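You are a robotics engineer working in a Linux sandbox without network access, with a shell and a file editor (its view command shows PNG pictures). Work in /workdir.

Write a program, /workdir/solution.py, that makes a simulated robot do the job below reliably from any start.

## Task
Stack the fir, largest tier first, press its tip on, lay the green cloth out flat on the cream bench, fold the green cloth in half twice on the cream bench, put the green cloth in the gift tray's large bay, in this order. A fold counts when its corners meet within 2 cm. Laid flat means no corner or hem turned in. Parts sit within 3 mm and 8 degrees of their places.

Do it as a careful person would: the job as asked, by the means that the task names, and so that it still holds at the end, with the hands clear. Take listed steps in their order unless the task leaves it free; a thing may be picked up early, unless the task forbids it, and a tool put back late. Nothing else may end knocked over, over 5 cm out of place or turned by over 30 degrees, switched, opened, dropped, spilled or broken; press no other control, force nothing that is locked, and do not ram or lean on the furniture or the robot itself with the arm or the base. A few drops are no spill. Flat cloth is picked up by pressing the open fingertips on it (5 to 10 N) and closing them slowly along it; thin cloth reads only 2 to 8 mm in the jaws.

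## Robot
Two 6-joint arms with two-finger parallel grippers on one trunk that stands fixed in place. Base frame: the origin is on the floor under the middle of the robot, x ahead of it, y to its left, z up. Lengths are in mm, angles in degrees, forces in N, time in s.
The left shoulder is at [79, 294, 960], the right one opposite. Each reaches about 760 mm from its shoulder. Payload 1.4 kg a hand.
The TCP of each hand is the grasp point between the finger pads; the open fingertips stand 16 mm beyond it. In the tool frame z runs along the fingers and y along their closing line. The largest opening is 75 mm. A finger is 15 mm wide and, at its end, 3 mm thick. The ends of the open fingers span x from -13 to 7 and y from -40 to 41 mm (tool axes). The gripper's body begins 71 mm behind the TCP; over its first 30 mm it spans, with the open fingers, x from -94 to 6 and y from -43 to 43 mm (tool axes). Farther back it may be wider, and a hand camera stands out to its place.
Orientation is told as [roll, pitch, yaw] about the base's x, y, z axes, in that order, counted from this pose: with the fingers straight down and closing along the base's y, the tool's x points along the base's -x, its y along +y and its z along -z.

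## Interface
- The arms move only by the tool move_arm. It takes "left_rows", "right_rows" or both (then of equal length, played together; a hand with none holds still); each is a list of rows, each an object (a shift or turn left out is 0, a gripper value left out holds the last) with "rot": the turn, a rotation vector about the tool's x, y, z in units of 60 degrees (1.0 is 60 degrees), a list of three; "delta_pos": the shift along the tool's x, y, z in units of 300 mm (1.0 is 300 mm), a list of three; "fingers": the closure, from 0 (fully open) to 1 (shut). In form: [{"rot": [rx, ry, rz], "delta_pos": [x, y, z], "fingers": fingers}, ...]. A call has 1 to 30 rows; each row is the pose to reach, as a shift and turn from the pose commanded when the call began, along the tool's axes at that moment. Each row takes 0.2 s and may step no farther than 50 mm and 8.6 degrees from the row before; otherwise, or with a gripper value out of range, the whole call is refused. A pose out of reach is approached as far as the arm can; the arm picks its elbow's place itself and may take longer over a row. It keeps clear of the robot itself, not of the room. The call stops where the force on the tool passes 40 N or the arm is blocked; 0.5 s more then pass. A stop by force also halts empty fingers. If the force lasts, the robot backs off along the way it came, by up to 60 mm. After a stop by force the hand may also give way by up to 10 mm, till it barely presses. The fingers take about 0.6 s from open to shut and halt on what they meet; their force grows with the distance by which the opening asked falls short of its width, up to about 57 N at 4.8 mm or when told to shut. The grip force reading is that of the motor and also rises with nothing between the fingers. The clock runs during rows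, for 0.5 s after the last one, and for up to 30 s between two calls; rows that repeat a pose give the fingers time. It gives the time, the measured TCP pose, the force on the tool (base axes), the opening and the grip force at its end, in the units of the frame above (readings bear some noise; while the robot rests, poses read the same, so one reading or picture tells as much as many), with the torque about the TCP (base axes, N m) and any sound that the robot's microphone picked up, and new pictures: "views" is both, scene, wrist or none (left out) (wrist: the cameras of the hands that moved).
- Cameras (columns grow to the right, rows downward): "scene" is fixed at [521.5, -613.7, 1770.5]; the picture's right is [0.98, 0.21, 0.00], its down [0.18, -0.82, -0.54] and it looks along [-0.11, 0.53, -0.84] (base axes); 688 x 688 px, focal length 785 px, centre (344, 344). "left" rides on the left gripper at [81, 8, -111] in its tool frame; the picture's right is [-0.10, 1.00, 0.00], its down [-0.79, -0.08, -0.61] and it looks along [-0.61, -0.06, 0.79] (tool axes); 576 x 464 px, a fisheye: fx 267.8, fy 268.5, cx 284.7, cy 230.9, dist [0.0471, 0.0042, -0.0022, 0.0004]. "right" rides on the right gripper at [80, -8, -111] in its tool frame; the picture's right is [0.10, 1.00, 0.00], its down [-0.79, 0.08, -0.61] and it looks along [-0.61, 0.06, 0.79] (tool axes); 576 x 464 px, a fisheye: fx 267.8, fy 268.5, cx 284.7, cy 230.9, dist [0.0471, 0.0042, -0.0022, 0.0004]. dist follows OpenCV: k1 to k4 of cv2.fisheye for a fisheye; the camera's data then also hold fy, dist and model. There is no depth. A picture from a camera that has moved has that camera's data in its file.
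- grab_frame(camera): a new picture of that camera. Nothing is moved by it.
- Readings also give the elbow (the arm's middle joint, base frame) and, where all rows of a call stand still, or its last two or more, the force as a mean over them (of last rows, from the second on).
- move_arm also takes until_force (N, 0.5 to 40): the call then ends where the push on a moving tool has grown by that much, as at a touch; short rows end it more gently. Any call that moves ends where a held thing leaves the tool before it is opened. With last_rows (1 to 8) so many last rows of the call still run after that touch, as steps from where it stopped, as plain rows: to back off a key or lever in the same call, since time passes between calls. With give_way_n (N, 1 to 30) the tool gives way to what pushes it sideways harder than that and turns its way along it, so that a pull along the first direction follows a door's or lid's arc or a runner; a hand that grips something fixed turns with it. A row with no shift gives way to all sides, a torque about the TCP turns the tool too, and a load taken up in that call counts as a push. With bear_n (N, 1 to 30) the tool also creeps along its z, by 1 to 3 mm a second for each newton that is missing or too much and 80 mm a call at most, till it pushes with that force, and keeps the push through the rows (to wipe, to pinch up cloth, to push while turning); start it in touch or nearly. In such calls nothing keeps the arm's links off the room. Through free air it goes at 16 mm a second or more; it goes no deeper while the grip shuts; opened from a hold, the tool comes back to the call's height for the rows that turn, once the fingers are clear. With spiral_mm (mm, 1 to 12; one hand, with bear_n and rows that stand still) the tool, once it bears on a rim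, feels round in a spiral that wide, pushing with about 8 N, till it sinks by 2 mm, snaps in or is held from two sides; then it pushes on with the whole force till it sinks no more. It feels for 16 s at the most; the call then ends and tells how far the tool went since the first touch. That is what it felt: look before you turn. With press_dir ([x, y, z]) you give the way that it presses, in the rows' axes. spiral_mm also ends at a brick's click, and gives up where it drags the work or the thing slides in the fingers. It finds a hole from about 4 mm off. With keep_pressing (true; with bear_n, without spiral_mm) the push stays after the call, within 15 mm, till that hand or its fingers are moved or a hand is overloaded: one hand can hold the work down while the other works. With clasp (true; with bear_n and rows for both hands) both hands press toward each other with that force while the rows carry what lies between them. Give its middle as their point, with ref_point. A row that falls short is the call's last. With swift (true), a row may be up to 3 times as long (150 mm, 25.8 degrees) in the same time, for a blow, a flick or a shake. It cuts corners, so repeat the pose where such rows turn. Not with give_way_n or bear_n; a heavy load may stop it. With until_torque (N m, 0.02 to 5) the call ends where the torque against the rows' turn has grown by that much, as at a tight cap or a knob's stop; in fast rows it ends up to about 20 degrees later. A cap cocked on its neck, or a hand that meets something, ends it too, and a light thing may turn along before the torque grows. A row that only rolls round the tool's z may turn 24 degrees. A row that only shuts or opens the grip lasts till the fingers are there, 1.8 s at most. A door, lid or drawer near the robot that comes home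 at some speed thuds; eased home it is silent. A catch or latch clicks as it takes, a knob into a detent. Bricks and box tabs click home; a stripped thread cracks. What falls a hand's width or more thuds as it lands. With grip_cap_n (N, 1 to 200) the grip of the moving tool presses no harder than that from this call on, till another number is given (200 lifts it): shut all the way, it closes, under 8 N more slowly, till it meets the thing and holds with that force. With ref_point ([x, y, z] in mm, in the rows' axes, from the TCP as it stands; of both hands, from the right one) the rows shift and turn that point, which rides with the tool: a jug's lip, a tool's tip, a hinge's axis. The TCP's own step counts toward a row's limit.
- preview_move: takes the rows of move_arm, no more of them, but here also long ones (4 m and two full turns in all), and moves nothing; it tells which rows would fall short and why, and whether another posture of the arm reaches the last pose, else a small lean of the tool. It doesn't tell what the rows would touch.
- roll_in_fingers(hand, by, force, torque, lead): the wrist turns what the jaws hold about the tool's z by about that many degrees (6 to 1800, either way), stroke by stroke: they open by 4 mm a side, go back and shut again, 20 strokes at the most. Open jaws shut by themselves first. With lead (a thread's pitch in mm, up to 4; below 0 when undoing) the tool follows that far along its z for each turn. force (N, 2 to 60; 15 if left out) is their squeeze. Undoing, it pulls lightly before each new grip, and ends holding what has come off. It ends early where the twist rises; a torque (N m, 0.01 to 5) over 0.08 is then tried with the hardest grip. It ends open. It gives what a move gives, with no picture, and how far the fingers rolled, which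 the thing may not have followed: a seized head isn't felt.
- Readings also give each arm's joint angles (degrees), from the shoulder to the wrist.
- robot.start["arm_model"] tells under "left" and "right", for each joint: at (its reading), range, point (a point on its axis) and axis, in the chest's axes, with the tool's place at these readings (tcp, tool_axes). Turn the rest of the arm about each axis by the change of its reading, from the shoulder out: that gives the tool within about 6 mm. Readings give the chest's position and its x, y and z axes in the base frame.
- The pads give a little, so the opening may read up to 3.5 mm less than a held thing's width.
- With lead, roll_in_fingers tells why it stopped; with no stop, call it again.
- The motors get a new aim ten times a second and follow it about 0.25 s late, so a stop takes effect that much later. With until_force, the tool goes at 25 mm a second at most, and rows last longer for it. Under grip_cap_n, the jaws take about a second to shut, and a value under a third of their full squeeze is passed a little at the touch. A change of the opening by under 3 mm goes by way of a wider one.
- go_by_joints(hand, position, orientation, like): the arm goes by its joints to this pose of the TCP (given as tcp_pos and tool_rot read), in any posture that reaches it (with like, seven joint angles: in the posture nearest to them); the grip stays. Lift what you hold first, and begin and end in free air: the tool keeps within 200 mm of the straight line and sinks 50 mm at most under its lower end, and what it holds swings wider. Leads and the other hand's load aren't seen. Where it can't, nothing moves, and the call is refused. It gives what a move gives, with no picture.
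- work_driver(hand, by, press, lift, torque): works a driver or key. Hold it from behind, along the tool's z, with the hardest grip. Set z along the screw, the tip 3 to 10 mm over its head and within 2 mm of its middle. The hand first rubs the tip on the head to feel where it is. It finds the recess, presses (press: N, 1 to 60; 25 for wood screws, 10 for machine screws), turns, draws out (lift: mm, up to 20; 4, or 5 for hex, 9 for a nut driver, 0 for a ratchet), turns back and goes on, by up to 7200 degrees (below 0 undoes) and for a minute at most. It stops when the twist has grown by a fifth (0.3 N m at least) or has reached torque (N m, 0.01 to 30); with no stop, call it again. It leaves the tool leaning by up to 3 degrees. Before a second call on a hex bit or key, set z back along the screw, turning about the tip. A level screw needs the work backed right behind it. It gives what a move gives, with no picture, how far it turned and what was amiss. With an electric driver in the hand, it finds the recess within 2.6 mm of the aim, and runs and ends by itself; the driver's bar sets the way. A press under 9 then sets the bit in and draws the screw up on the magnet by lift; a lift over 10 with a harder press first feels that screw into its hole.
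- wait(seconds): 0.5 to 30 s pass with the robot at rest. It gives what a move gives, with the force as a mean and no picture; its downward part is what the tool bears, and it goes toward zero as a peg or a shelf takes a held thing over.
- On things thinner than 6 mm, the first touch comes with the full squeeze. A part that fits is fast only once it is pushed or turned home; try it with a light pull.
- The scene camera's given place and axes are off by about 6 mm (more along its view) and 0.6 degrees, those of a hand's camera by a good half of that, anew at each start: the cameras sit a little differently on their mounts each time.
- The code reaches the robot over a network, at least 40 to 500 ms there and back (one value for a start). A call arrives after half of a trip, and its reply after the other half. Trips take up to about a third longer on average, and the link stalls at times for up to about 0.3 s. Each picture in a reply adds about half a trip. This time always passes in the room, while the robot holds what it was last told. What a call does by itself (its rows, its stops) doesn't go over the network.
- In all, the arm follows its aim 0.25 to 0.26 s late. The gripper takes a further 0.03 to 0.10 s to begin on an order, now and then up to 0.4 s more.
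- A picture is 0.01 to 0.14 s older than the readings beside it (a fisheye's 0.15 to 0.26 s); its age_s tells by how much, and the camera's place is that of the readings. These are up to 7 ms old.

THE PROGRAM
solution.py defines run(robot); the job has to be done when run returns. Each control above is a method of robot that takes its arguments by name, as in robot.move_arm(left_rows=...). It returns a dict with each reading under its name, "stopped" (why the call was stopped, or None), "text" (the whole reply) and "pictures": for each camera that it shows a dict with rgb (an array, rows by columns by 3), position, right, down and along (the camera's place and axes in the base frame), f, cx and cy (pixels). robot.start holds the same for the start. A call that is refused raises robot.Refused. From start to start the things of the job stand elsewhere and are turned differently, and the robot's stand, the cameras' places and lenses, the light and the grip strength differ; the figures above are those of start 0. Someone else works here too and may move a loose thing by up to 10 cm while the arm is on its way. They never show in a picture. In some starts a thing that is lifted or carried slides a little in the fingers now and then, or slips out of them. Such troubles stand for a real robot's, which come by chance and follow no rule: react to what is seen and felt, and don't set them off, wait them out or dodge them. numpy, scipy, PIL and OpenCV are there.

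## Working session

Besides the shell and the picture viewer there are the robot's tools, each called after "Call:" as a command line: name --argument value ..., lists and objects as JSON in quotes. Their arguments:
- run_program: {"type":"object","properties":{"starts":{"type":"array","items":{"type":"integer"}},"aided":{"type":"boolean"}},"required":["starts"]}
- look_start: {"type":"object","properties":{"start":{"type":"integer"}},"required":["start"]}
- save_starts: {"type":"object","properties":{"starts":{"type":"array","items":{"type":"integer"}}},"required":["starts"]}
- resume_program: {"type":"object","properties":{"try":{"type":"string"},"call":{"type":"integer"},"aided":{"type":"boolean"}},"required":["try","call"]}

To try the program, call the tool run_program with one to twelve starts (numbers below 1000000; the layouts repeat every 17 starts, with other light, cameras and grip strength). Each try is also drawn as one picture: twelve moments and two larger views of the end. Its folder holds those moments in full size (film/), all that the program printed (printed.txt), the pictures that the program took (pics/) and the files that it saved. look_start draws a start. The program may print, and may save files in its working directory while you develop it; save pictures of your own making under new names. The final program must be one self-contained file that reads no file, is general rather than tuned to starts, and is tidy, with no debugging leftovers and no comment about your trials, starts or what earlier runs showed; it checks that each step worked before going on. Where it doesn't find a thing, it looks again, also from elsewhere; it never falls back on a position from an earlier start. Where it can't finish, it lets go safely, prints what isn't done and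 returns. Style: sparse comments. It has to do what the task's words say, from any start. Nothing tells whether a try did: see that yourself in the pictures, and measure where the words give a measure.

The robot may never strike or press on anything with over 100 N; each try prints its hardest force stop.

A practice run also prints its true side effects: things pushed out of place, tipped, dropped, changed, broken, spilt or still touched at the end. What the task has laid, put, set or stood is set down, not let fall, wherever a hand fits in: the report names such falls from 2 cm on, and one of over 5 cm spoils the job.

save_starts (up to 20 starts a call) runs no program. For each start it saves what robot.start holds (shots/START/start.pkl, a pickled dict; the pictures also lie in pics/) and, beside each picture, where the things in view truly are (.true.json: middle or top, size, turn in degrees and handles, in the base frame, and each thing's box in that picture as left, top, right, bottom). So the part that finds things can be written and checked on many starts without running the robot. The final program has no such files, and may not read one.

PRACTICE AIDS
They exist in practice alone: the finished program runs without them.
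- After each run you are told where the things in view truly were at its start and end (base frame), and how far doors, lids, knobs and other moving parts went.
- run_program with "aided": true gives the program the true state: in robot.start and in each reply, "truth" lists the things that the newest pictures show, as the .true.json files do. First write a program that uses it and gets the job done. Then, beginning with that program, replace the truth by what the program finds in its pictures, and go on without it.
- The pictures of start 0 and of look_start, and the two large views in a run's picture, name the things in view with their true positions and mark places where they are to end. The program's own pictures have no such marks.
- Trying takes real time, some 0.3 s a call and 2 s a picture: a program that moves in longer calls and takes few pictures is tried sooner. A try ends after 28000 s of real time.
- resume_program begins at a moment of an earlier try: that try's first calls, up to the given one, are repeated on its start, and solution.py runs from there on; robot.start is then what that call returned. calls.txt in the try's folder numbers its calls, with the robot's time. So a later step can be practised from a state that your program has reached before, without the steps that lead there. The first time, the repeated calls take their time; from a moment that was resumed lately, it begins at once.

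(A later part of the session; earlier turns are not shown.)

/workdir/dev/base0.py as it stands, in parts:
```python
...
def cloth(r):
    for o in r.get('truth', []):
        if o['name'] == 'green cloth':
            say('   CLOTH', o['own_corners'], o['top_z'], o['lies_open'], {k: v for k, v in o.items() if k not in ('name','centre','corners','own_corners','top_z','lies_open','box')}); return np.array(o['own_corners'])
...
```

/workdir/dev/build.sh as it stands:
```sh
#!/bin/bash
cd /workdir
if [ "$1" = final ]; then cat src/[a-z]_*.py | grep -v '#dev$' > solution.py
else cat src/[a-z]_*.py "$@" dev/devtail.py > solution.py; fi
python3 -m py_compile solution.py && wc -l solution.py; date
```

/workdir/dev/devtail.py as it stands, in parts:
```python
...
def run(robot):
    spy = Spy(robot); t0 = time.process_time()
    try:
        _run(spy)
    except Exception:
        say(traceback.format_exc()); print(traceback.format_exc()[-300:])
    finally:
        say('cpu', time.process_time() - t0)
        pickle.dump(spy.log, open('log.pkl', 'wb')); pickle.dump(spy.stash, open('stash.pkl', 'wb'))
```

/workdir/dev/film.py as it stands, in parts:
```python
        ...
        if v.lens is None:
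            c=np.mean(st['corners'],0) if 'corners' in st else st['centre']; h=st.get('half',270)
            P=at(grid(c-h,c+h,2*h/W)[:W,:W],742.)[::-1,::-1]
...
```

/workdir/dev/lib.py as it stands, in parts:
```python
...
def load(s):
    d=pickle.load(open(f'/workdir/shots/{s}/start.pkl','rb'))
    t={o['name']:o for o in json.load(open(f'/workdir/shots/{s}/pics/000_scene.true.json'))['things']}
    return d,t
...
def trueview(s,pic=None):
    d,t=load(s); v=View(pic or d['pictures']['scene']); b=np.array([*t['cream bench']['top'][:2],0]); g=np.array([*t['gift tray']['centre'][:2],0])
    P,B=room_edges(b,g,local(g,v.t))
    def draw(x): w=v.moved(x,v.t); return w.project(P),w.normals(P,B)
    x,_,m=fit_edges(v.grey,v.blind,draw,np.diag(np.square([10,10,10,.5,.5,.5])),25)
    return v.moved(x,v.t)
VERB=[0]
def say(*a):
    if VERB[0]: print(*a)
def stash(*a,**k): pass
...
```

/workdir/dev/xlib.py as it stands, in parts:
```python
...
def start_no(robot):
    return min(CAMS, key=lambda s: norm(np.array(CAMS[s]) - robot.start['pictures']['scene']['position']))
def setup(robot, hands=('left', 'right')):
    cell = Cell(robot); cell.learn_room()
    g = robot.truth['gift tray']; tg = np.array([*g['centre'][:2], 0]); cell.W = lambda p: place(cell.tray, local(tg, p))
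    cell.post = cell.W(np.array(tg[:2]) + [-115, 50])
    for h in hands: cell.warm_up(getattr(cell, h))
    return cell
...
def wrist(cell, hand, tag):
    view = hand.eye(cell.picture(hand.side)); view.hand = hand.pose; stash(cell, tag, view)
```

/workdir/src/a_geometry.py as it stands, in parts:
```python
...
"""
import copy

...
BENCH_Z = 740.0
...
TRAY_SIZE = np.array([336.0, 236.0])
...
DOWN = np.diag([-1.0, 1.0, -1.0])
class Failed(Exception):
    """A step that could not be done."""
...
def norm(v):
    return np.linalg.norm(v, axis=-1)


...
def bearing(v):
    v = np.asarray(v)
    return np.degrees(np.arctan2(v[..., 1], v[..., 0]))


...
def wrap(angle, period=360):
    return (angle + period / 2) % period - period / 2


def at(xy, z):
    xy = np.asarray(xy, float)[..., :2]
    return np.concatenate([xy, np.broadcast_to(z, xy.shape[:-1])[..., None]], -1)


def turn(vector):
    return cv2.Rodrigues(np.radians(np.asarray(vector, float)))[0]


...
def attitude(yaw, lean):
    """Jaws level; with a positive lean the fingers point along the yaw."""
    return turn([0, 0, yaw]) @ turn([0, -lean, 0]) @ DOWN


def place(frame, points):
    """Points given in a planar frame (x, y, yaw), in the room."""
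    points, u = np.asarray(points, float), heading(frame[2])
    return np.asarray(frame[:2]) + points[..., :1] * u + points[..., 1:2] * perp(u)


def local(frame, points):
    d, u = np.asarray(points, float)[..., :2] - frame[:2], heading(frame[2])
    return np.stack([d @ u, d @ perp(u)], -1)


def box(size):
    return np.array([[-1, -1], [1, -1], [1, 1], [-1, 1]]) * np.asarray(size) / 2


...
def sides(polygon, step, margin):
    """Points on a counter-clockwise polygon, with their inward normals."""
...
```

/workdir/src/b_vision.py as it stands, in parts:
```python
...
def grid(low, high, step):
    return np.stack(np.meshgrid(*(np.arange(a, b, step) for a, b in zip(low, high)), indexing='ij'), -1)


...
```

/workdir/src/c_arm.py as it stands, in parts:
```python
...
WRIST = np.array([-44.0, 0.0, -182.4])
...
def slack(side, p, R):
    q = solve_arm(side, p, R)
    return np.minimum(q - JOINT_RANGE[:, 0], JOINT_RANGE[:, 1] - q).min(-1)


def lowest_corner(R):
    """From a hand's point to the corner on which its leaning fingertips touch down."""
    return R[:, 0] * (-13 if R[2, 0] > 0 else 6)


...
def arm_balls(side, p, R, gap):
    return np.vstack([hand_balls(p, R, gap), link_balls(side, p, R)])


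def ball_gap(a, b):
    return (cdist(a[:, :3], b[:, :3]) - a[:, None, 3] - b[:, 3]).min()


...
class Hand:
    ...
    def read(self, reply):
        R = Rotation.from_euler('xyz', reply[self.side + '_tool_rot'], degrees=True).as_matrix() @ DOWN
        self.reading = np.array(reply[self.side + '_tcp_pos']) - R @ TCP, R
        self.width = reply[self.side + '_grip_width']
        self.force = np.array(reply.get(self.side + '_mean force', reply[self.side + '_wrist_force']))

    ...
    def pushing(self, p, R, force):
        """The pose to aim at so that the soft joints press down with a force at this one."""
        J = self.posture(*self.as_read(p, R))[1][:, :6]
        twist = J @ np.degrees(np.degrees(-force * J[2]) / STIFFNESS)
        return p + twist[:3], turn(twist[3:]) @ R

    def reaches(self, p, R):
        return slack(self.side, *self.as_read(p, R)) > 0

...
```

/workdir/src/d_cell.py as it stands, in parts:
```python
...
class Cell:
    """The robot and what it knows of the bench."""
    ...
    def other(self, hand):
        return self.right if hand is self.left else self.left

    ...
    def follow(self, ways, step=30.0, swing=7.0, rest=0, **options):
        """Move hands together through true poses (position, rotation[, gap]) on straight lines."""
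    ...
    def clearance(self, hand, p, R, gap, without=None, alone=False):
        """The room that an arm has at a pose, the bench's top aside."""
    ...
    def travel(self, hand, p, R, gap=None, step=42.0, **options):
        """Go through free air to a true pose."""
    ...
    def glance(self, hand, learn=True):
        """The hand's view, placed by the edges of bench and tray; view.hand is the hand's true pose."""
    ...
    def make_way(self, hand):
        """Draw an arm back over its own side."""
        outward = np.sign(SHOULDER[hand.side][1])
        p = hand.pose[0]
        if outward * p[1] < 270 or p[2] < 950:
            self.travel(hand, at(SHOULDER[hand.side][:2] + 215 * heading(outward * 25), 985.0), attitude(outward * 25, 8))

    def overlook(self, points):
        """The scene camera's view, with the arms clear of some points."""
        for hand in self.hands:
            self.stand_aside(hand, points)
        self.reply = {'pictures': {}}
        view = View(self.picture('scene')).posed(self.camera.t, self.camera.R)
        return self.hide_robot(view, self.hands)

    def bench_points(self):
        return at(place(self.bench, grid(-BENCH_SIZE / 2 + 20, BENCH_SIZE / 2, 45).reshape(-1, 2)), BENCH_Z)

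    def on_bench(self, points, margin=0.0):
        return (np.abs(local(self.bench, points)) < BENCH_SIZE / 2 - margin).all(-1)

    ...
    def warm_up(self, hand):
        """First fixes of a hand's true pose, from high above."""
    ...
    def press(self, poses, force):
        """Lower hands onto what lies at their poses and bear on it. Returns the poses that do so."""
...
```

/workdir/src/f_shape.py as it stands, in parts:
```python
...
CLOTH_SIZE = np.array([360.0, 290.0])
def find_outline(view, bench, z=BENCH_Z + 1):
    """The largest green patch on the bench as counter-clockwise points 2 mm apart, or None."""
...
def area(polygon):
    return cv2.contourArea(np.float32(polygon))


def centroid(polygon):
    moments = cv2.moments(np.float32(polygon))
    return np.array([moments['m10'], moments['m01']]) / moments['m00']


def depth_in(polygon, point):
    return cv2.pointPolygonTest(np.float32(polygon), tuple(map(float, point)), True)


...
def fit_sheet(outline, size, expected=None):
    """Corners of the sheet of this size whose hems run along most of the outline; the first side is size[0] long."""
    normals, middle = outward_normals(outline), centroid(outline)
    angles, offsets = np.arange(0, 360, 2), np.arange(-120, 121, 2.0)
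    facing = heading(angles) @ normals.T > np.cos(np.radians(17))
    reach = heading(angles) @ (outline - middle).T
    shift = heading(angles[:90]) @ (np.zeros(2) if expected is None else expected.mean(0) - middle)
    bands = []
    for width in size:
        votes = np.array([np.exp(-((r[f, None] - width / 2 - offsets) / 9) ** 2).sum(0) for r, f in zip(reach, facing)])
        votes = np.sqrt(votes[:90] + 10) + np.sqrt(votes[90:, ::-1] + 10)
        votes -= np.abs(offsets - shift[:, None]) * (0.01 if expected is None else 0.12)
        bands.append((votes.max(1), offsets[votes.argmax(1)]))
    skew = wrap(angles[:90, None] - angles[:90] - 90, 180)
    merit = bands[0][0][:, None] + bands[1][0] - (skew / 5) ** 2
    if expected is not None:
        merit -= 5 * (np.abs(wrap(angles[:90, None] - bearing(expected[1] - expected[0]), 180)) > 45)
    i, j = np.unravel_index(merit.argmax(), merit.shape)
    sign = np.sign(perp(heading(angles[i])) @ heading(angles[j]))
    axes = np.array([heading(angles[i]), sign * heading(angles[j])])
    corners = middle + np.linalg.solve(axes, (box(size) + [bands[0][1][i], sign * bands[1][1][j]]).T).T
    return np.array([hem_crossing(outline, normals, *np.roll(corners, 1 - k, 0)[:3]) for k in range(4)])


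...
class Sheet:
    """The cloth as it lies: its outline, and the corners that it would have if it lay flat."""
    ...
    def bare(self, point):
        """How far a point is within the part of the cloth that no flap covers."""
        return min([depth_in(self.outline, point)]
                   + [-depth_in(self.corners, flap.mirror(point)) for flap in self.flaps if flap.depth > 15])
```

View /workdir/dev/a.jpg

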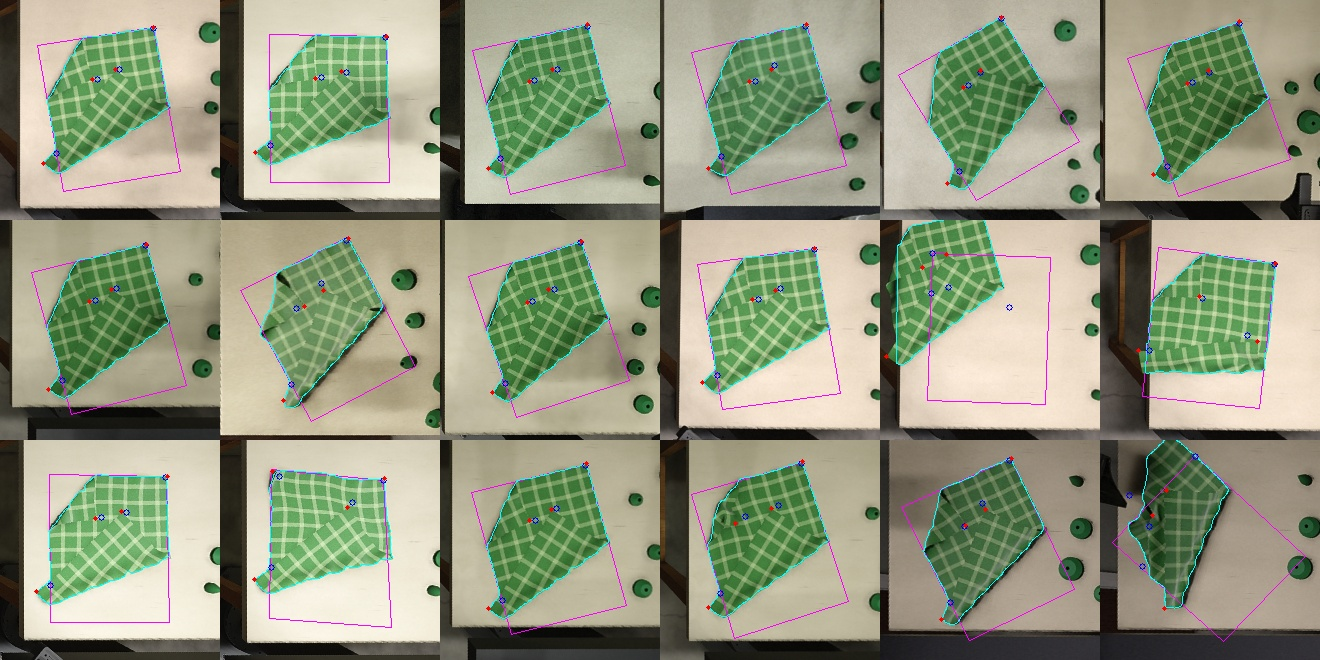

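```bash
cd /workdir && python3 - <<'E'
p='src/f_shape.py'; s=open(p).read()
s=s.replace("votes -= np.abs(offsets - shift[:, None]) * (0.01 if expected is None else 0.12)","votes -= np.minimum(np.abs(offsets - shift[:, None]) * (0.01 if expected is None else 0.08), 3.5)")
s=s.replace("""    if expected is not None:
        merit -= 5 * (np.abs(wrap(angles[:90, None] - bearing(expected[1] - expected[0]), 180)) > 45)
""","""    if expected is not None:
        merit -= 3 * (np.abs(wrap(angles[:90, None] - expected[2], 180)) > 45)
""").replace("expected.mean(0) - middle","expected[:2] - middle")
open(p,'w').write(s)
E
cat > src/g_strokes.py <<'E'
# ------------------------------------------------------ hands on the cloth

def touch_pose(xy, height, R):
    """The pose whose fingertips are at a height over a point of the bench."""
    corner = lowest_corner(R) * (abs(R[2, 0]) > 0.05)
    return at(xy, BENCH_Z + height) - corner * [0.6, 0.6, 1], R


SHUT_STANCES = np.array([attitude(yaw, lean) @ turn([0, 0, spin]) for yaw in range(0, 360, 20)
                         for lean in (10, 20, 30, 40) for spin in (0, 90, 180, 270)])
OPEN_STANCES = np.array([attitude(yaw, lean) for yaw in range(0, 360, 15) for lean in range(-20, 41, 10)])
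PINCH_STANCES = np.array([attitude(yaw, lean) for yaw in (90, 270) for lean in range(-35, 41, 5)])


class Stroke:
    """One hand's part in a move: stations (x, y, height, bearing) and the stances that would do at them.

    A stance is a rotation counted from the station's bearing. Rubbing is 1 if the fingers
    rub along the bearing and -1 if against it; they should then trail, or they dig in.
    """

    def __init__(self, stations, gap, stances, rubbing=0):
        self.stations, self.gap, self.stances, self.rubbing = np.array(stations, float), gap, stances, rubbing
        self.hand = self.stance = None

    def moved(self, old, new):
        stations = np.column_stack([place(new, local(old, self.stations)), self.stations[:, 2:] + [0, new[2] - old[2]]])
        return Stroke(stations, self.gap, self.stances, self.rubbing)

    def pose(self, k, rise=0.0):
        x, y, height, angle = self.stations[k]
        return touch_pose([x, y], height + rise, turn([0, 0, angle]) @ self.stance)

    def merits(self, hand):
        spare = np.full(len(self.stances), 15.0)
        for x, y, height, angle in np.vstack([self.stations, self.stations[[0, -1]] + [0, 0, 45, 0]]):
            spare = np.minimum(spare, slack(hand.side, at([x, y], BENCH_Z + height), turn([0, 0, angle]) @ self.stances))
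            if spare.max() < 3:
                break
        digging = np.maximum(-(self.stances @ WRIST)[:, 0] * self.rubbing, -50)
        lean = np.degrees(np.arccos(np.clip(-self.stances[:, 2, 2], -1, 1)))
        return np.where((spare >= 3) & (digging < 40), 0.5 * spare - 0.06 * digging - 0.1 * lean, -np.inf)

    def choices(self, cell, hand):
        """The best ways for a hand to do it, as (merit, stroke, the arm's spheres at each station)."""
        merits, found = self.merits(hand), []
        for i in np.argsort(-merits)[:min(70, np.isfinite(merits).sum())]:
            stroke = copy.copy(self)
            stroke.hand, stroke.stance = hand, self.stances[i]
            poses = [stroke.pose(k) for k in range(len(self.stations))]
            room = min(cell.clearance(hand, *pose, self.gap, alone=True) for pose in poses)
            if room > 10:
                found.append((merits[i] + 0.2 * min(room, 25), stroke, [arm_balls(hand.side, *pose, self.gap) for pose in poses]))
        return found

    def in_reach(self):
        return all(self.hand.reaches(*self.pose(k)) for k in range(len(self.stations)))


def cast_strokes(cell, strokes):
    """Give one or two strokes to the hands. Returns the merit and the strokes with their hands and stances."""
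    options = []
    for hands in (cell.hands, cell.hands[::-1]):
        if not all(np.isfinite(stroke.merits(hand)).any() for stroke, hand in zip(strokes, hands)):
            continue
        options += itertools.product(*(stroke.choices(cell, hand) for stroke, hand in zip(strokes, hands)))
    best = -np.inf, None
    for option in sorted(options, key=lambda option: -sum(choice[0] for choice in option)):
        merits, cast, balls = zip(*option)
        if sum(merits) <= best[0]:
            break
        room = min(ball_gap(*pair) for pair in zip(*balls)) if len(cast) > 1 else 30
        merit = sum(merits) - 0.2 * max(30 - room, 0)
        if room > 14 and merit > best[0] and all(stroke.in_reach() for stroke in cast):
            best = merit, cast
    return best


E
cat > src/h_cloth.py <<'E'
# --------------------------------------------------------------- the cloth

class Cloth:
    """Flattens the cloth, folds it twice and lays it into the tray."""

    def __init__(self, cell):
        self.cell = cell
        self.size = CLOTH_SIZE
        self.sheet = None

    def look(self, expected=None):
        cell = self.cell
        points = cell.bench_points()
        if expected is not None:
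            points = points[(np.abs(local(expected, points)) < self.size / 2 + 70).all(1)]
        view = cell.overlook(points)
        outline = find_outline(view, cell.bench)
        if outline is None:
            raise Failed('the cloth was not found')
        self.sheet = Sheet(outline, self.size, expected)
        seen(self, view)  #dev
        return self.sheet

    def has_room(self, frame):
        """Whether the flat sheet would lie on the bench, clear of the tray."""
        hems = place(frame, sides(box(self.size), 40, 0)[0])
        return (self.cell.on_bench(hems, 12).all()
                and (np.abs(local(self.cell.tray, hems)) - TRAY_SIZE / 2).max(1).min() > 25)

    def arrange(self, strokes_for):
        """Slide the cloth to where the hands can do some strokes on it. Returns these, cast."""
        for attempt in range(5):
            frame, strokes = self.sheet.frame, strokes_for(self.sheet)
            shifts = grid([-240, -240, -90], [241, 241, 91], 15)[::2, ::2].reshape(-1, 3)
            costs = norm(shifts / [60, 60, 20]) + (2 + 4 * attempt) * shifts.any(1)
            best, tried = (-np.inf, None, None), 0
            for i in np.argsort(costs):
                if not self.has_room(frame + shifts[i]):
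                    continue
                moved = [stroke.moved(frame, frame + shifts[i]) for stroke in strokes]
                hope = max(sum(stroke.merits(hand).max() + 5 for stroke, hand in zip(moved, hands))
                           for hands in (self.cell.hands, self.cell.hands[::-1]))
                if hope - costs[i] > best[0] + 1:
                    merit, cast = cast_strokes(self.cell, moved)
                    best = max(best, (merit - costs[i], shifts[i], cast), key=lambda option: option[0])
                    tried += best[2] is not None
                if tried > 12 or 15 * len(strokes) - costs[i] < best[0]:
                    break
            merit, shift, cast = best
            say('arrange', frame, shift, round(merit, 1), cast and [(s.hand.side, Rotation.from_matrix(s.pose(0)[1] @ DOWN).as_euler('xyz', degrees=True)) for s in cast])  #dev
            if cast is None:
                break
            if not shift.any():
                return cast
            self.slide(frame + shift)
        raise Failed('the cloth cannot be brought within reach')

    def slide(self, goal):
        """Move the whole cloth over the smooth bench under one hand's open fingertips."""
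        cell, sheet = self.cell, self.sheet
        ahead = centroid(sheet.outline) + 0.3 * (goal - sheet.frame)[:2]
        spots = place(sheet.frame, grid(-self.size / 2, self.size / 2, 12).reshape(-1, 2))
        for reach in (0.0, 0.3, 0.8):
            spot = max(spots, key=lambda p: 3 * min(sheet.bare(p), 30) - norm(p - ahead) - 4 * reach * p[0])
            frames = np.linspace(sheet.frame, goal, 5)
            stations = [[*place(frame, local(sheet.frame, spot)), 1, frame[2]] for frame in frames]
            cast = cast_strokes(cell, [Stroke(stations, 75, OPEN_STANCES)])[1]
            if cast:
                break
        else:
            raise Failed('the cloth is out of reach')
        self.land(cast, 4.0)
        self.rub(cast, 4.0, step=14, swing=4)
        self.leave(cast)
        self.look(goal)

    def land(self, strokes, force):
        """Bring the hands over their first stations, let them find themselves there, and press them down."""
        cell = self.cell
        for stroke in strokes:
            if stroke is strokes[0] and cell.other(stroke.hand).pose[0][2] > BENCH_Z + 25:
                cell.make_way(cell.other(stroke.hand))
            cell.travel(stroke.hand, *stroke.pose(0, 40), stroke.gap, views='wrist')
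            cell.glance(stroke.hand)
        aims = cell.press({stroke.hand: stroke.pose(0) for stroke in strokes}, force)
        for stroke in strokes:
            stroke.stations = stroke.stations + [*aims[stroke.hand][0] - stroke.pose(0)[0], 0]

    def rub(self, strokes, force, **options):
        self.cell.follow({stroke.hand: [stroke.hand.pushing(*stroke.pose(k), force) for k in range(1, len(stroke.stations))]
                          for stroke in strokes}, rest=1, **options)

    def leave(self, strokes):
        self.cell.follow({stroke.hand: [(at(stroke.hand.pose[0], BENCH_Z + z), stroke.pose(-1)[1]) for z in (12, 50)]
                          for stroke in strokes}, step=16)

    def flatten(self):
        for hand in self.cell.hands:
            self.cell.warm_up(hand)
        self.look()
        for _ in range(VAR['n']):
            if self.sheet.flaps[0].depth < 7:
                return
            anchor, sweep = self.arrange(self.sweep_strokes)
            self.land([anchor], 9.0)
            self.land([sweep], VAR['force'])
            peek(self, sweep.hand, 'w0')  #dev
            self.rub([sweep], VAR['force'], step=10)
            peek(self, sweep.hand, 'w1')  #dev
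            self.leave([anchor, sweep])
            self.look(self.sheet.frame)
        raise Failed('a corner of the cloth is still turned in')

    @staticmethod
    def sweep_strokes(sheet):
        """One finger holds the cloth while another, in line with it, wipes the deepest flap out."""
        flap = sheet.flaps[0]
        goal = flap.corner + 22 * flap.inward
        u = flap.normal if flap.depth > 25 else -flap.inward
        start = goal - (2 * flap.depth + VAR['lead'][int(flap.depth < 45)]) * u
        end = goal + 55 * u
        holds = [start - distance * u for distance in range(60, 111, 10)]
        hold = max(holds, key=lambda p: min(depth_in(sheet.outline, p), 15) + 0.05 * norm(p - start))
        return [Stroke([[*hold, 1, bearing(u)]] * 3, 0, SHUT_STANCES, -1),
                Stroke([[*p, 1, bearing(u)] for p in np.linspace(start, end, 3)], 0, SHUT_STANCES, 1)]


E
sed -i 's/^import copy$/import copy\nimport itertools/' src/a_geometry.py
cat >> dev/xlib.py <<'E'
VAR = dict(n=6, force=2.0, lead=(-35, 5))
def seen(cloth, view, tag='look'):
    cell = cloth.cell; t = cell.robot.truth.get('green cloth'); S = cloth.sheet; kw = {}
    say('SHEET', S.frame, [round(f.depth) for f in S.flaps], np.round(norm(S.corners - np.roll(S.corners, -1, 0))), 'area', round(area(S.outline) / np.prod(S.size), 3))
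    if t and 'gift tray' in cell.robot.truth:
        tg = np.array([*cell.robot.truth['gift tray']['centre'][:2], 0]); T = np.array(t['own_corners']); kw['corners'] = P = place(cell.tray, local(tg, T))
        say('TRUE', np.round(at(P, T[:, 2])).astype(int).tolist(), t['lies_open'], t['top_z'])
    stash(cell, tag, view, centre=S.frame[:2], polys=[S.corners], half=max(S.size) * 0.5 + 80, **kw)
def peek(cloth, hand, tag):
    if VAR.get('peek'): wrist(cloth.cell, hand, tag)
E
sed -i "s/c=np.mean(st\['corners'\],0) if 'corners' in st else st\['centre'\]/c=st['centre'] if 'centre' in st else np.mean(st['corners'],0)/" dev/film.py
cat > dev/t4.py <<'E'
from lib import *
VAR = dict(n=6, force=2.0, lead=(-35, 5)); VERB[0]=1
class Rb: pass
for s in map(int,sys.argv[1:]):
    d,t=load(s); r=Rb(); r.start=d; cell=Cell(r); cell.camera=trueview(s); cell.bench=np.array([*t['cream bench']['top'][:2],0]); cell.tray=np.array([*t['gift tray']['centre'][:2],0]); cell.post=cell.tray[:2]+[-115,50]
    C=Cloth(cell); C.sheet=Sheet(find_outline(cell.camera,cell.bench),CLOTH_SIZE)
    def slide(goal):
        C.sheet=Sheet(place(goal,local(C.sheet.frame,C.sheet.outline)),CLOTH_SIZE,goal); C.sheet.flaps=C.sheet.flaps[k:]
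    C.slide=slide
    for k in range(3):
        slide(C.sheet.frame); t0=time.time(); print('start',s,'flap',k)
        try: C.arrange(C.sweep_strokes)
        except Failed as e: print(e)
        print('   t',round(time.time()-t0,1))
E
cd dev; python3 t4.py 5 15 3
```

```text
start 5 flap 0Traceback (most recent call last):
  File "/workdir/dev/t4.py", line 12, in <module>
    try: C.arrange(C.sweep_strokes)
         ~~~~~~~~~^^^^^^^^^^^^^^^^^
  File "/workdir/src/h_cloth.py", line 33, in arrange
    frame, strokes = self.sheet.frame, strokes_for(self.sheet)
                                       ~~~~~~~~~~~^^^^^^^^^^^^
  File "/workdir/src/h_cloth.py", line 120, in sweep_strokes
    start = goal - (2 * flap.depth + VAR['lead'][int(flap.depth < 45)]) * u
                                     ^^^
NameError: name 'VAR' is not defined
```

```bash
cd /workdir/dev; echo "VAR = dict(n=6, force=2.0, lead=(-44, 5))" >> lib.py; sed -i 's/^VAR = .*; VERB/VERB/' t4.py; sed -i 's/lead=(-35, 5)/lead=(-44, 5)/' xlib.py; python3 t4.py 5 15 3; nproc
```

```text
start 5 flap 0
arrange [389.9 145.6   0.9] [ 30 -30  15] 20.1 [('left', array([-40. ,   0. ,  26.6])), ('right', array([  0. , -30. ,  76.6]))]
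arrange [420.1 115.4  16.3] [0 0 0] 22.7 [('left', array([ 0. , 40. , 96.3])), ('right', array([  0. , -30. ,  76.3]))]
   t 3.8
start 5 flap 1
arrange [420.1 115.4  16.3] [0 0 0] 27.5 [('right', array([ 20. ,  -0. , -24.1])), ('left', array([-10. ,   0. ,  55.9]))]
   t 0.3
start 5 flap 2
arrange [420.1 115.4  16.3] [60  0  0] 20.9 [('left', array([-10.,   0., -35.])), ('right', array([  0., -40.,  95.]))]
arrange [480.1 115.4  16.3] [0 0 0] 23.9 [('left', array([-10.,   0., -35.])), ('right', array([ -0., -40.,  95.]))]
   t 6.4
start 15 flap 0
arrange [528.1 232.5  28.3] [-30 -60 -15] 10.3 [('left', array([-40.,   0.,  44.])), ('right', array([ 40.,   0., -56.]))]
arrange [498.2 172.2  13.8] [  0   0 -90] 15.5 [('right', array([ 20. ,   0. , -26.3])), ('left', array([ 0. , 30. , 83.7]))]
arrange [498.2 172.2 103.8] [0 0 0] 26.0 [('right', array([ 20. ,   0. , -26.3])), ('left', array([-0. , 30. , 83.7]))]
   t 3.9
start 15 flap 1
arrange [498.2 172.2 103.8] [-60   0 -15] 21.3 [('left', array([-20. ,   0. ,  42.7])), ('right', array([ 30. ,   0. , -37.3]))]
arrange [438.6 172.2  88.3] [0 0 0] 24.6 [('left', array([-20. ,   0. ,  42.5])), ('right', array([ 30. ,   0. , -37.5]))]
   t 3.0
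start 15 flap 2
arrange [438.6 172.2  88.3] [0 0 0] 23.2 [('right', array([ 40. ,   0. , -61.7])), ('left', array([-10. ,   0. ,  78.3]))]
   t 1.6
start 3 flap 0
arrange [526.2 108.7  36.9] [-30 -30  30] 21.2 [('left', array([ 0. , 10. , 90.3])), ('right', array([ 30. ,   0. , -59.7]))]
arrange [496.2  78.7  66.9] [0 0 0] 24.8 [('left', array([ 0. , 10. , 90.3])), ('right', array([ 30. ,   0. , -59.7]))]
   t 1.9
start 3 flap 1
arrange [496.2  78.7  66.9] [0 0 0] 26.0 [('right', array([ 30. ,   0. , -52.7])), ('left', array([-20. ,   0. ,  27.3]))]
   t 0.7
start 3 flap 2
arrange [496.2  78.7  66.9] [0 0 0] 28.4 [('left', array([-10. ,   0. ,  -3.4])), ('right', array([ 10. ,   0. , -43.4]))]
   t 0.5
2
```

```bash
cd /workdir && python3 - <<'E'
p='src/h_cloth.py'; s=open(p).read()
a=s.index('    def arrange'); b=s.index('    def slide')
s=s[:a]+'''    def arrange(self, strokes_for):
        """Slide the cloth to where the hands can do some strokes on it. Returns these, cast."""
        for attempt in range(5):
            strokes = strokes_for(self.sheet)
            merit, cast = cast_strokes(self.cell, strokes) if self.has_room(self.sheet.frame, 0) else (-np.inf, None)
            say('arrange', round(merit, 1), cast and [(s.hand.side, Rotation.from_matrix(s.pose(0)[1] @ DOWN).as_euler('xyz', degrees=True)) for s in cast])  #dev
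            goal = self.better_place(strokes, merit + 4 + 10 * attempt)
            if goal is None:
                break
            self.slide(goal)
            cast = None
        if cast is None:
            raise Failed('the cloth cannot be brought within reach')
        return cast

    def better_place(self, strokes, merit):
        """A frame for the sheet in which some strokes have more than this merit, the way there counted."""
        cell, frame = self.cell, self.sheet.frame
        places = []
        for shift in grid([-240, -240, -90], [241, 241, 91], 15)[::2, ::2].reshape(-1, 3):
            if shift.any() and self.has_room(frame + shift, 12):
                moved, cost = [stroke.moved(frame, frame + shift) for stroke in strokes], norm(shift / [60, 60, 15])
                hope = max(sum(stroke.merits(hand).max() + 4 for stroke, hand in zip(moved, hands))
                           for hands in (cell.hands, cell.hands[::-1]))
                places.append((hope - cost, cost, frame + shift, moved))
        goal = None
        for rank, (hope, cost, there, moved) in enumerate(sorted(places, key=lambda entry: -entry[0])):
            if hope - 0.2 * rank <= merit:
                break
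            worth = cast_strokes(cell, moved)[0] - cost
            if worth > merit:
                merit, goal = worth, there
        say('   place', frame, goal, round(merit, 1))  #dev
        return goal

'''+s[b:]
s=s.replace("def has_room(self, frame):","def has_room(self, frame, margin):").replace("on_bench(hems, 12)","on_bench(hems, margin + 3)").replace(".min() > 25)",".min() > margin + 15)")
open(p,'w').write(s)
E
cat > dev/x2.py <<'E'
def experiment(robot):
    s = start_no(robot); VAR.update(peek=1, n=3)
    cell = setup(robot, ())
    Cloth(cell).flatten()
E
cd dev; python3 t4.py 15 7 | grep -v arrange; cd ..; dev/build.sh dev/xlib.py dev/x2.py
```

```text
start 15 flap 0
   place [528.1 232.5  28.3] [498.1 172.5 -61.7] 18.9
   place [498.1 172.5 118.3] None 39.0
   t 4.6
start 15 flap 1
   place [498.1 172.5 118.3] [438.1 172.5  88.3] 22.4
   place [438.1 172.5  88.3] None 38.7
   t 5.9
start 15 flap 2
   place [438.1 172.5  88.3] None 27.3
   t 3.1
start 7 flap 0
   place [498.8 298.3  14.7] [468.8 178.3 -75.3] 20.0
   place [468.8 178.3 104.7] None 40.3
   t 6.8
start 7 flap 1
   place [468.8 178.3 104.7] [498.8 178.3  74.7] 22.5
   place [498.8 178.3  74.7] None 38.5
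   t 6.0
start 7 flap 2
   place [498.8 178.3  74.7] [438.8  88.3  89.7] 23.9
   place [438.5  88.2  90.1] None 40.9
   t 5.6
1564 solution.py
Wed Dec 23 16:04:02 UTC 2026
```

Call:
run_program --starts '[0,7,10,13]' --aided true

```text
start 0: the program ran to its end; ended at 193 s after 85 calls; force stops 0; side effects: none; picture: runs/011_start0/film.png
truly, at the start (base frame, mm): largest fir tier middle [271.0, 13.0, 748.0], turned 148.0 degrees; large fir tier middle [526.0, -23.0, 748.0], turned -95.0 degrees; middle fir tier middle [359.0, 57.0, 748.0], turned -61.0 degrees; small fir tier middle [607.0, -57.0, 748.0], turned -74.0 degrees; smallest fir tier middle [395.0, -84.0, 748.0], turned -167.0 degrees; fir tip middle [454.0, -74.0, 755.0], turned 111.0 degrees; green cloth middle [484.0, 314.0, 742.0], its own corners [[339.0, 469.0, 741.0], [555.0, 278.0, 742.0], [652.0, 175.0, 741.0], [537.0, 334.0, 741.0]], 65% lying open; cream bench top [507.0, 55.0, 740.0], turned -90.0 degrees; gift tray's large bay top [482.0, -240.0, 745.0], turned -90.0 degrees; fir tree foot middle [317.0, -190.0, 809.0], turned -90.0 degrees; gift tray middle [432.0, -240.0, 755.0], turned -90.0 degrees
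truly, at the end (base frame, mm): largest fir tier middle [271.0, 13.0, 748.0], turned 148.0 degrees; large fir tier middle [526.0, -23.0, 748.0], turned -95.0 degrees; small fir tier middle [607.0, -57.0, 748.0], turned -74.0 degrees; smallest fir tier middle [395.0, -84.0, 748.0], turned -167.0 degrees; fir tip middle [454.0, -74.0, 755.0], turned 111.0 degrees; green cloth middle [390.0, 90.0, 745.0], its own corners [[314.0, 272.0, 741.0], [438.0, 20.0, 770.0], [434.0, -53.0, 741.0], [439.0, 106.0, 741.0]], 57% lying open; cream bench top [507.0, 55.0, 740.0], turned -90.0 degrees; gift tray's large bay top [482.0, -240.0, 745.0], turned -90.0 degrees; fir tree foot middle [317.0, -190.0, 809.0], turned -90.0 degrees; gift tray middle [432.0, -240.0, 755.0], turned -90.0 degrees
 in run
    _run(spy)
    ~~~~^^^^^
  File "solution.py", line 1526, in experiment
    Cloth(cell).flatten()
    ~~~~~~~~~~~~~~~~~~~^^
  File "solution.py", line 1454, in flatten
    raise Failed('a corner of the cloth is still turned in')
<run_path>.Failed: a corner of the cloth is still turned in

start 7: the program ran to its end; ended at 122 s after 52 calls; force stops 0; side effects: none; picture: runs/011_start7/film.png
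truly, at the start (base frame, mm): largest fir tier middle [641.0, -30.0, 748.0], turned -56.0 degrees; large fir tier middle [544.0, 17.0, 748.0], turned 99.0 degrees; middle fir tier middle [354.0, -75.0, 748.0], turned 154.0 degrees; small fir tier middle [446.0, 55.0, 748.0], turned 50.0 degrees; smallest fir tier middle [513.0, -57.0, 748.0], turned 66.0 degrees; fir tip middle [325.0, 54.0, 755.0], turned -18.0 degrees; green cloth middle [519.0, 316.0, 742.0], its own corners [[353.0, 448.0, 741.0], [595.0, 290.0, 742.0], [705.0, 203.0, 741.0], [567.0, 345.0, 741.0]], 65% lying open; cream bench top [557.0, 55.0, 740.0], turned -90.0 degrees; gift tray's large bay top [532.0, -240.0, 745.0], turned -90.0 degrees; fir tree foot middle [367.0, -190.0, 809.0], turned -90.0 degrees; gift tray middle [482.0, -240.0, 755.0], turned -90.0 degrees
truly, at the end (base frame, mm): largest fir tier middle [641.0, -30.0, 748.0], turned -56.0 degrees; middle fir tier middle [354.0, -75.0, 748.0], turned 154.0 degrees; small fir tier middle [489.0, -56.0, 748.0], turned 28.0 degrees; smallest fir tier middle [526.0, -68.0, 748.0], turned 70.0 degrees; fir tip middle [325.0, 54.0, 755.0], turned -18.0 degrees; green cloth middle [524.0, 57.0, 749.0], its own corners [[429.0, 232.0, 741.0], [553.0, 25.0, 743.0], [536.0, -54.0, 741.0], [564.0, 64.0, 741.0]], 46% lying open; cream bench top [557.0, 55.0, 740.0], turned -90.0 degrees; gift tray's large bay top [532.0, -240.0, 745.0], turned -90.0 degrees; fir tree foot middle [367.0, -190.0, 809.0], turned -90.0 degrees; gift tray middle [482.0, -240.0, 755.0], turned -90.0 degrees
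n.py", line 1446, in flatten
    anchor, sweep = self.arrange(self.sweep_strokes)
                    ~~~~~~~~~~~~^^^^^^^^^^^^^^^^^^^^
  File "solution.py", line 1377, in arrange
    raise Failed('the cloth cannot be brought within reach')
<run_path>.Failed: the cloth cannot be brought within reach

start 10: the program ran to its end; ended at 150 s after 54 calls; force stops 0; side effects: none; picture: runs/011_start10/film.png
truly, at the start (base frame, mm): largest fir tier middle [305.0, -36.0, 748.0], turned -11.0 degrees; large fir tier middle [604.0, 63.0, 748.0], turned 107.0 degrees; middle fir tier middle [206.0, 28.0, 748.0], turned -92.0 degrees; small fir tier middle [394.0, 55.0, 748.0], turned -117.0 degrees; smallest fir tier middle [381.0, -61.0, 748.0], turned 118.0 degrees; fir tip middle [279.0, 42.0, 755.0], turned 130.0 degrees; green cloth middle [427.0, 270.0, 742.0], its own corners [[229.0, 348.0, 741.0], [507.0, 268.0, 742.0], [638.0, 217.0, 741.0], [465.0, 310.0, 741.0]], 65% lying open; cream bench top [457.0, 55.0, 740.0], turned -90.0 degrees; gift tray's large bay top [432.0, -240.0, 745.0], turned -90.0 degrees; fir tree foot middle [267.0, -190.0, 809.0], turned -90.0 degrees; gift tray middle [382.0, -240.0, 755.0], turned -90.0 degrees
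truly, at the end (base frame, mm): largest fir tier middle [305.0, -36.0, 748.0], turned -11.0 degrees; large fir tier middle [604.0, 63.0, 748.0], turned 107.0 degrees; middle fir tier middle [206.0, 28.0, 748.0], turned -92.0 degrees; small fir tier middle [394.0, 53.0, 748.0], turned -115.0 degrees; smallest fir tier middle [381.0, -61.0, 748.0], turned 118.0 degrees; fir tip middle [279.0, 42.0, 755.0], turned 130.0 degrees; green cloth middle [420.0, 261.0, 742.0], its own corners [[275.0, 341.0, 742.0], [399.0, 188.0, 753.0], [632.0, 223.0, 741.0], [486.0, 476.0, 748.0]], 80% lying open; cream bench top [457.0, 55.0, 740.0], turned -90.0 degrees; gift tray's large bay top [432.0, -240.0, 745.0], turned -90.0 degrees; gift tray middle [382.0, -240.0, 755.0], turned -90.0 degrees; fir tree foot middle [267.0, -190.0, 809.0], turned -90.0 degrees
 in run
    _run(spy)
    ~~~~^^^^^
  File "solution.py", line 1526, in experiment
    Cloth(cell).flatten()
    ~~~~~~~~~~~~~~~~~~~^^
  File "solution.py", line 1454, in flatten
    raise Failed('a corner of the cloth is still turned in')
<run_path>.Failed: a corner of the cloth is still turned in

start 13: the program ran to its end; ended at 208 s after 84 calls; force stops 0; side effects: none; picture: runs/011_start13/film.png
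truly, at the start (base frame, mm): largest fir tier middle [333.0, -121.0, 748.0], turned -88.0 degrees; large fir tier middle [541.0, -78.0, 748.0], turned 85.0 degrees; middle fir tier middle [263.0, -8.0, 748.0], turned -1.0 degrees; small fir tier middle [352.0, -41.0, 748.0], turned 48.0 degrees; smallest fir tier middle [480.0, 8.0, 748.0], turned 116.0 degrees; fir tip middle [393.0, -120.0, 755.0], turned 9.0 degrees; green cloth middle [378.0, 235.0, 742.0], its own corners [[210.0, 365.0, 741.0], [454.0, 210.0, 742.0], [566.0, 125.0, 741.0], [426.0, 264.0, 741.0]], 65% lying open; cream bench top [457.0, 5.0, 740.0], turned -90.0 degrees; gift tray's large bay top [432.0, -290.0, 745.0], turned -90.0 degrees; fir tree foot middle [267.0, -240.0, 809.0], turned -90.0 degrees; gift tray middle [382.0, -290.0, 755.0], turned -90.0 degrees
truly, at the end (base frame, mm): largest fir tier middle [333.0, -126.0, 748.0], turned -81.0 degrees; large fir tier middle [541.0, -78.0, 748.0], turned 85.0 degrees; middle fir tier middle [263.0, -8.0, 748.0], turned -1.0 degrees; small fir tier middle [298.0, -94.0, 748.0], turned 39.0 degrees; smallest fir tier middle [480.0, 8.0, 748.0], turned 116.0 degrees; fir tip middle [393.0, -120.0, 755.0], turned 9.0 degrees; green cloth middle [455.0, 184.0, 742.0], its own corners [[353.0, 305.0, 741.0], [454.0, 27.0, 742.0], [650.0, 110.0, 741.0], [529.0, 270.0, 741.0]], 73% lying open; cream bench top [457.0, 5.0, 740.0], turned -90.0 degrees; gift tray's large bay top [432.0, -290.0, 745.0], turned -90.0 degrees; gift tray middle [382.0, -290.0, 755.0], turned -90.0 degrees; fir tree foot middle [267.0, -240.0, 809.0], turned -90.0 degrees
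 in run
    _run(spy)
    ~~~~^^^^^
  File "solution.py", line 1526, in experiment
    Cloth(cell).flatten()
    ~~~~~~~~~~~~~~~~~~~^^
  File "solution.py", line 1454, in flatten
    raise Failed('a corner of the cloth is still turned in')
<run_path>.Failed: a corner of the cloth is still turned in
```

```bash
cd /workdir/dev; sed -i 's/print(traceback.format_exc()\[-300:\])/print(traceback.format_exc().strip().split("\\n")[-1][-80:])/' devtail.py; python3 film.py 250 7 11:10 11:13 11:0; grep -v glance ../runs/011_start10/say.txt | sed -n '5,60p' | cut -c1-170
```

```text
  . 5 l t 13.5 n 6 [380.6 140.2 899.5] e [0.6 0.2 -0.5] F [-0.2 -0.6 0.8] w 74.9 
  . 6 l t 16.7 n 9 [256.1 393.2 986.4] e [1.2 2.3 1.3] F [2.4 0.6 1.2] w 74.9 
  . 7 r t 18.6 n 4 [412. -200.4 1009.7] e [2. -0.4 -0.3] F [-1.4 -0.1 -1.5] w 74.9 
  . 8 r t 21.2 n 6 [378.9 -141.2 931.4] e [-1.1 -1.2 1.3] F [2.1 -0.3 1.6] w 74.9 
  . 9 l t 23.6 n 5 [196.2 464. 984.2] e [-2. -0.7 -0.7] F [0.3 -0.3 1.1] w 74.9 
  . 10 r t 26.0 n 6 [360.4 -299.6 984.4] e [0.4 0.4 -0.6] F [-0.4 -1. -1.1] w 74.9 
SHEET [409.9 259.2 32.5] [145, 85, 44, 2] [357. 289. 365. 290.] area 0.658
TRUE [[225, 357, 741], [504, 281, 742], [636, 232, 741], [462, 322, 741]] 0.65 758.0
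arrange 19.9 [('left', array([0. , 10. , 93.3])), ('right', array([-40. , 0. , 163.3]))]
   place [409.9 259.2 32.5] None 23.9
  . 12 l t 33.4 n 12 [545.7 329.1 782.8] e [-0.3 -0.6 -0.5] F [-5. -1.3 0.9] w 0.0 
  . 13 l t 35.6 n 4 [546. 329.2 750.1] e [0. -0.5 -0.2] F [-0.6 0. 0.5] w 0.0 
  . 14 l t 37.9 n 6 [544.4 330.8 742.5] e [1.5 -6.1 7.8] F [-3.3 0.3 9.7] w 0.0 
  . 15 r t 43.5 n 22 [482.3 258.5 781.5] e [-3.4 1.2 0.5] F [-4.9 -5.2 1. ] w 0.0 
  . 16 r t 45.7 n 4 [483.3 257.7 747.4] e [-2.5 0.5 -0.6] F [-0.1 0.3 0.1] w 0.0 
  . 17 r t 47.7 n 5 [486.8 258.9 742.9] e [2.6 5.7 8.1] F [-3.5 -4. 4.5] w 0.0 
  . 18 r t 49.4 n 3 [487.1 259.1 743.7] e [2.9 5.9 7.3] F [-3. -3.1 3. ] w 0.0 
  . 19 r t 51.1 n 3 [486.8 259.3 743.9] e [2.6 6.1 6.8] F [-0.8 -0.4 2. ] w 0.0 
  . 21 r t 58.9 n 31 [306. 14.9 740.8] e [0.8 2.1 1.5] F [0.5 1.2 -0.2] w 0.0 
  . 22 r t 60.2 n 31 [306. 14.8 740.6] e [0.8 2. 1.3] F [-0.1 -0.3 -0.1] w 0.0 
  . 24 l t 63.0 n 5 [545.8 330.6 789.6] e [1.3 0.2 -0.4] F [5.8 0.7 -0.4] w 0.0 
  . 24 r t 63.0 n 5 [305.9 15.2 788.9] e [-0.1 0.4 -1.1] F [-0.7 0.7 -1.8] w 0.0 
  . 25 l t 66.3 n 11 [255.4 532.5 985.6] e [2.6 2.6 0.6] F [0.8 2. 1.3] w 0.0 
SHEET [446.7 278.5 34.5] [112, 70, 3, -1] [365. 287. 357. 287.] area 0.754
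TRUE [[267, 327, 742], [385, 181, 758], [617, 219, 741], [464, 315, 741]] 0.73 781.0
arrange 25.9 [('right', array([30. , 0. , -44.7])), ('left', array([-10. , 0. , 75.3]))]
   place [446.7 278.5 34.5] None 29.9
  . 27 r t 76.3 n 28 [488.1 189. 780.7] e [1. -0.8 -0.3] F [-1.8 -3.4 0.6] w 0.0 
  . 28 r t 78.8 n 5 [486.5 190.2 747.9] e [-0.6 0.5 -0.1] F [-0.1 0.1 0.1] w 0.0 
  . 29 r t 81.7 n 9 [486.5 191.2 741.2] e [9.5 17.1 20.9] F [-3.3 -2.4 10.6] w 0.0 
  . 30 l t 85.0 n 11 [498.8 297.6 783.2] e [2.5 -1.8 2.2] F [-1.1 -0.3 0. ] w 0.0 
  . 31 l t 87.3 n 5 [497.1 297.5 749.3] e [0.9 -1.9 1.2] F [-0.2 -0.2 0.6] w 0.0 
  . 32 l t 89.1 n 4 [495.4 298.8 742.6] e [1.2 -2.8 3. ] F [-0.4 0.3 5.2] w 0.0 
  . 33 l t 90.7 n 3 [495.4 298.7 742.8] e [1.2 -2.8 1.5] F [0. 0.1 3.8] w 0.0 
  . 35 l t 97.5 n 25 [513.1 533.2 740.1] e [-0.8 -1.6 -0.8] F [-1.7 -1.8 -0.3] w 0.0 
  . 37 r t 100.4 n 6 [486.1 193.3 787.3] e [-0.7 1.3 -2.7] F [0.4 0.7 -1.2] w 0.0 
  . 37 l t 100.4 n 6 [511.5 533. 789.4] e [-1.6 -0.2 -0.6] F [3.2 0.7 -0.7] w 0.0 
  . 38 l t 103.5 n 10 [254.9 531.8 985. ] e [2.1 2. -0.1] F [1.2 1.2 -0.1] w 0.0 
  . 39 r t 107.7 n 15 [358.6 -300.1 985.5] e [-1.4 -0.1 0.5] F [0.7 -0.3 1.3] w 0.0 
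SHEET [450.7 290.1 34.2] [89, 73, 34, 3] [361. 288. 362. 288.] area 0.782
TRUE [[264, 339, 742], [393, 194, 755], [620, 229, 741], [460, 383, 741]] 0.77 781.0
arrange 24.3 [('right', array([-40. , 0. , 143.1])), ('left', array([-10. , -0. , 103.1]))]
   place [450.7 290.1 34.2] None 28.3
  . 41 r t 116.4 n 20 [441.6 258.7 781. ] e [-3. 1.9 0. ] F [-2.3 -4.7 0.9] w 0.0 
  . 42 r t 118.9 n 5 [443.1 256.3 748.4] e [-1.5 -0.5 0.3] F [-1.2 -1.5 0.9] w 0.0 
  . 43 r t 122.1 n 10 [445.6 260.4 741.3] e [14.9 17.6 26.6] F [-2.9 -4. 10.4] w 0.0 
  . 44 l t 125.1 n 10 [475.6 360.6 782.5] e [-1. -1.4 1.5] F [-0.5 0.2 0.5] w 0.0 
  . 45 l t 127.5 n 5 [475.9 361.6 748.7] e [-0.7 -0.4 0.6] F [-0.1 -0.3 0.9] w 0.0 
  . 46 l t 129.4 n 4 [474.5 361.4 741.8] e [-0.5 -1.4 2.1] F [-0.3 0.9 8. ] w 0.0 
  . 47 l t 131.2 n 3 [474.5 361.1 742.3] e [-0.6 -1.7 0.4] F [1.7 0.7 3.1] w 0.0 
  . 49 l t 137.2 n 21 [528.4 540.5 742.3] e [-1.4 -2.1 1. ] F [-1.5 -0.9 -0.9] w 0.0 
  . 51 r t 140.5 n 6 [445.6 261.7 790.4] e [-0.4 1. 0.4] F [3.4 5.1 -1.5] w 0.0 
  . 51 l t 140.5 n 6 [526.4 539.7 787.7] e [-2. -0.8 -2.2] F [-0.6 0. -0.3] w 0.0 
  . 52 l t 143.7 n 10 [253.6 525.9 981.7] e [0.7 -3.9 -3.3] F [1.2 0.8 1. ] w 0.0 
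  . 53 r t 148.7 n 20 [362.1 -298.6 982.4] e [2.1 1.3 -2.7] F [1.7 0. 0. ] w 0.0 
SHEET [454.9 298.3 33.7] [63, 57, 35, 3] [359. 293. 360. 292.] area 0.814
```

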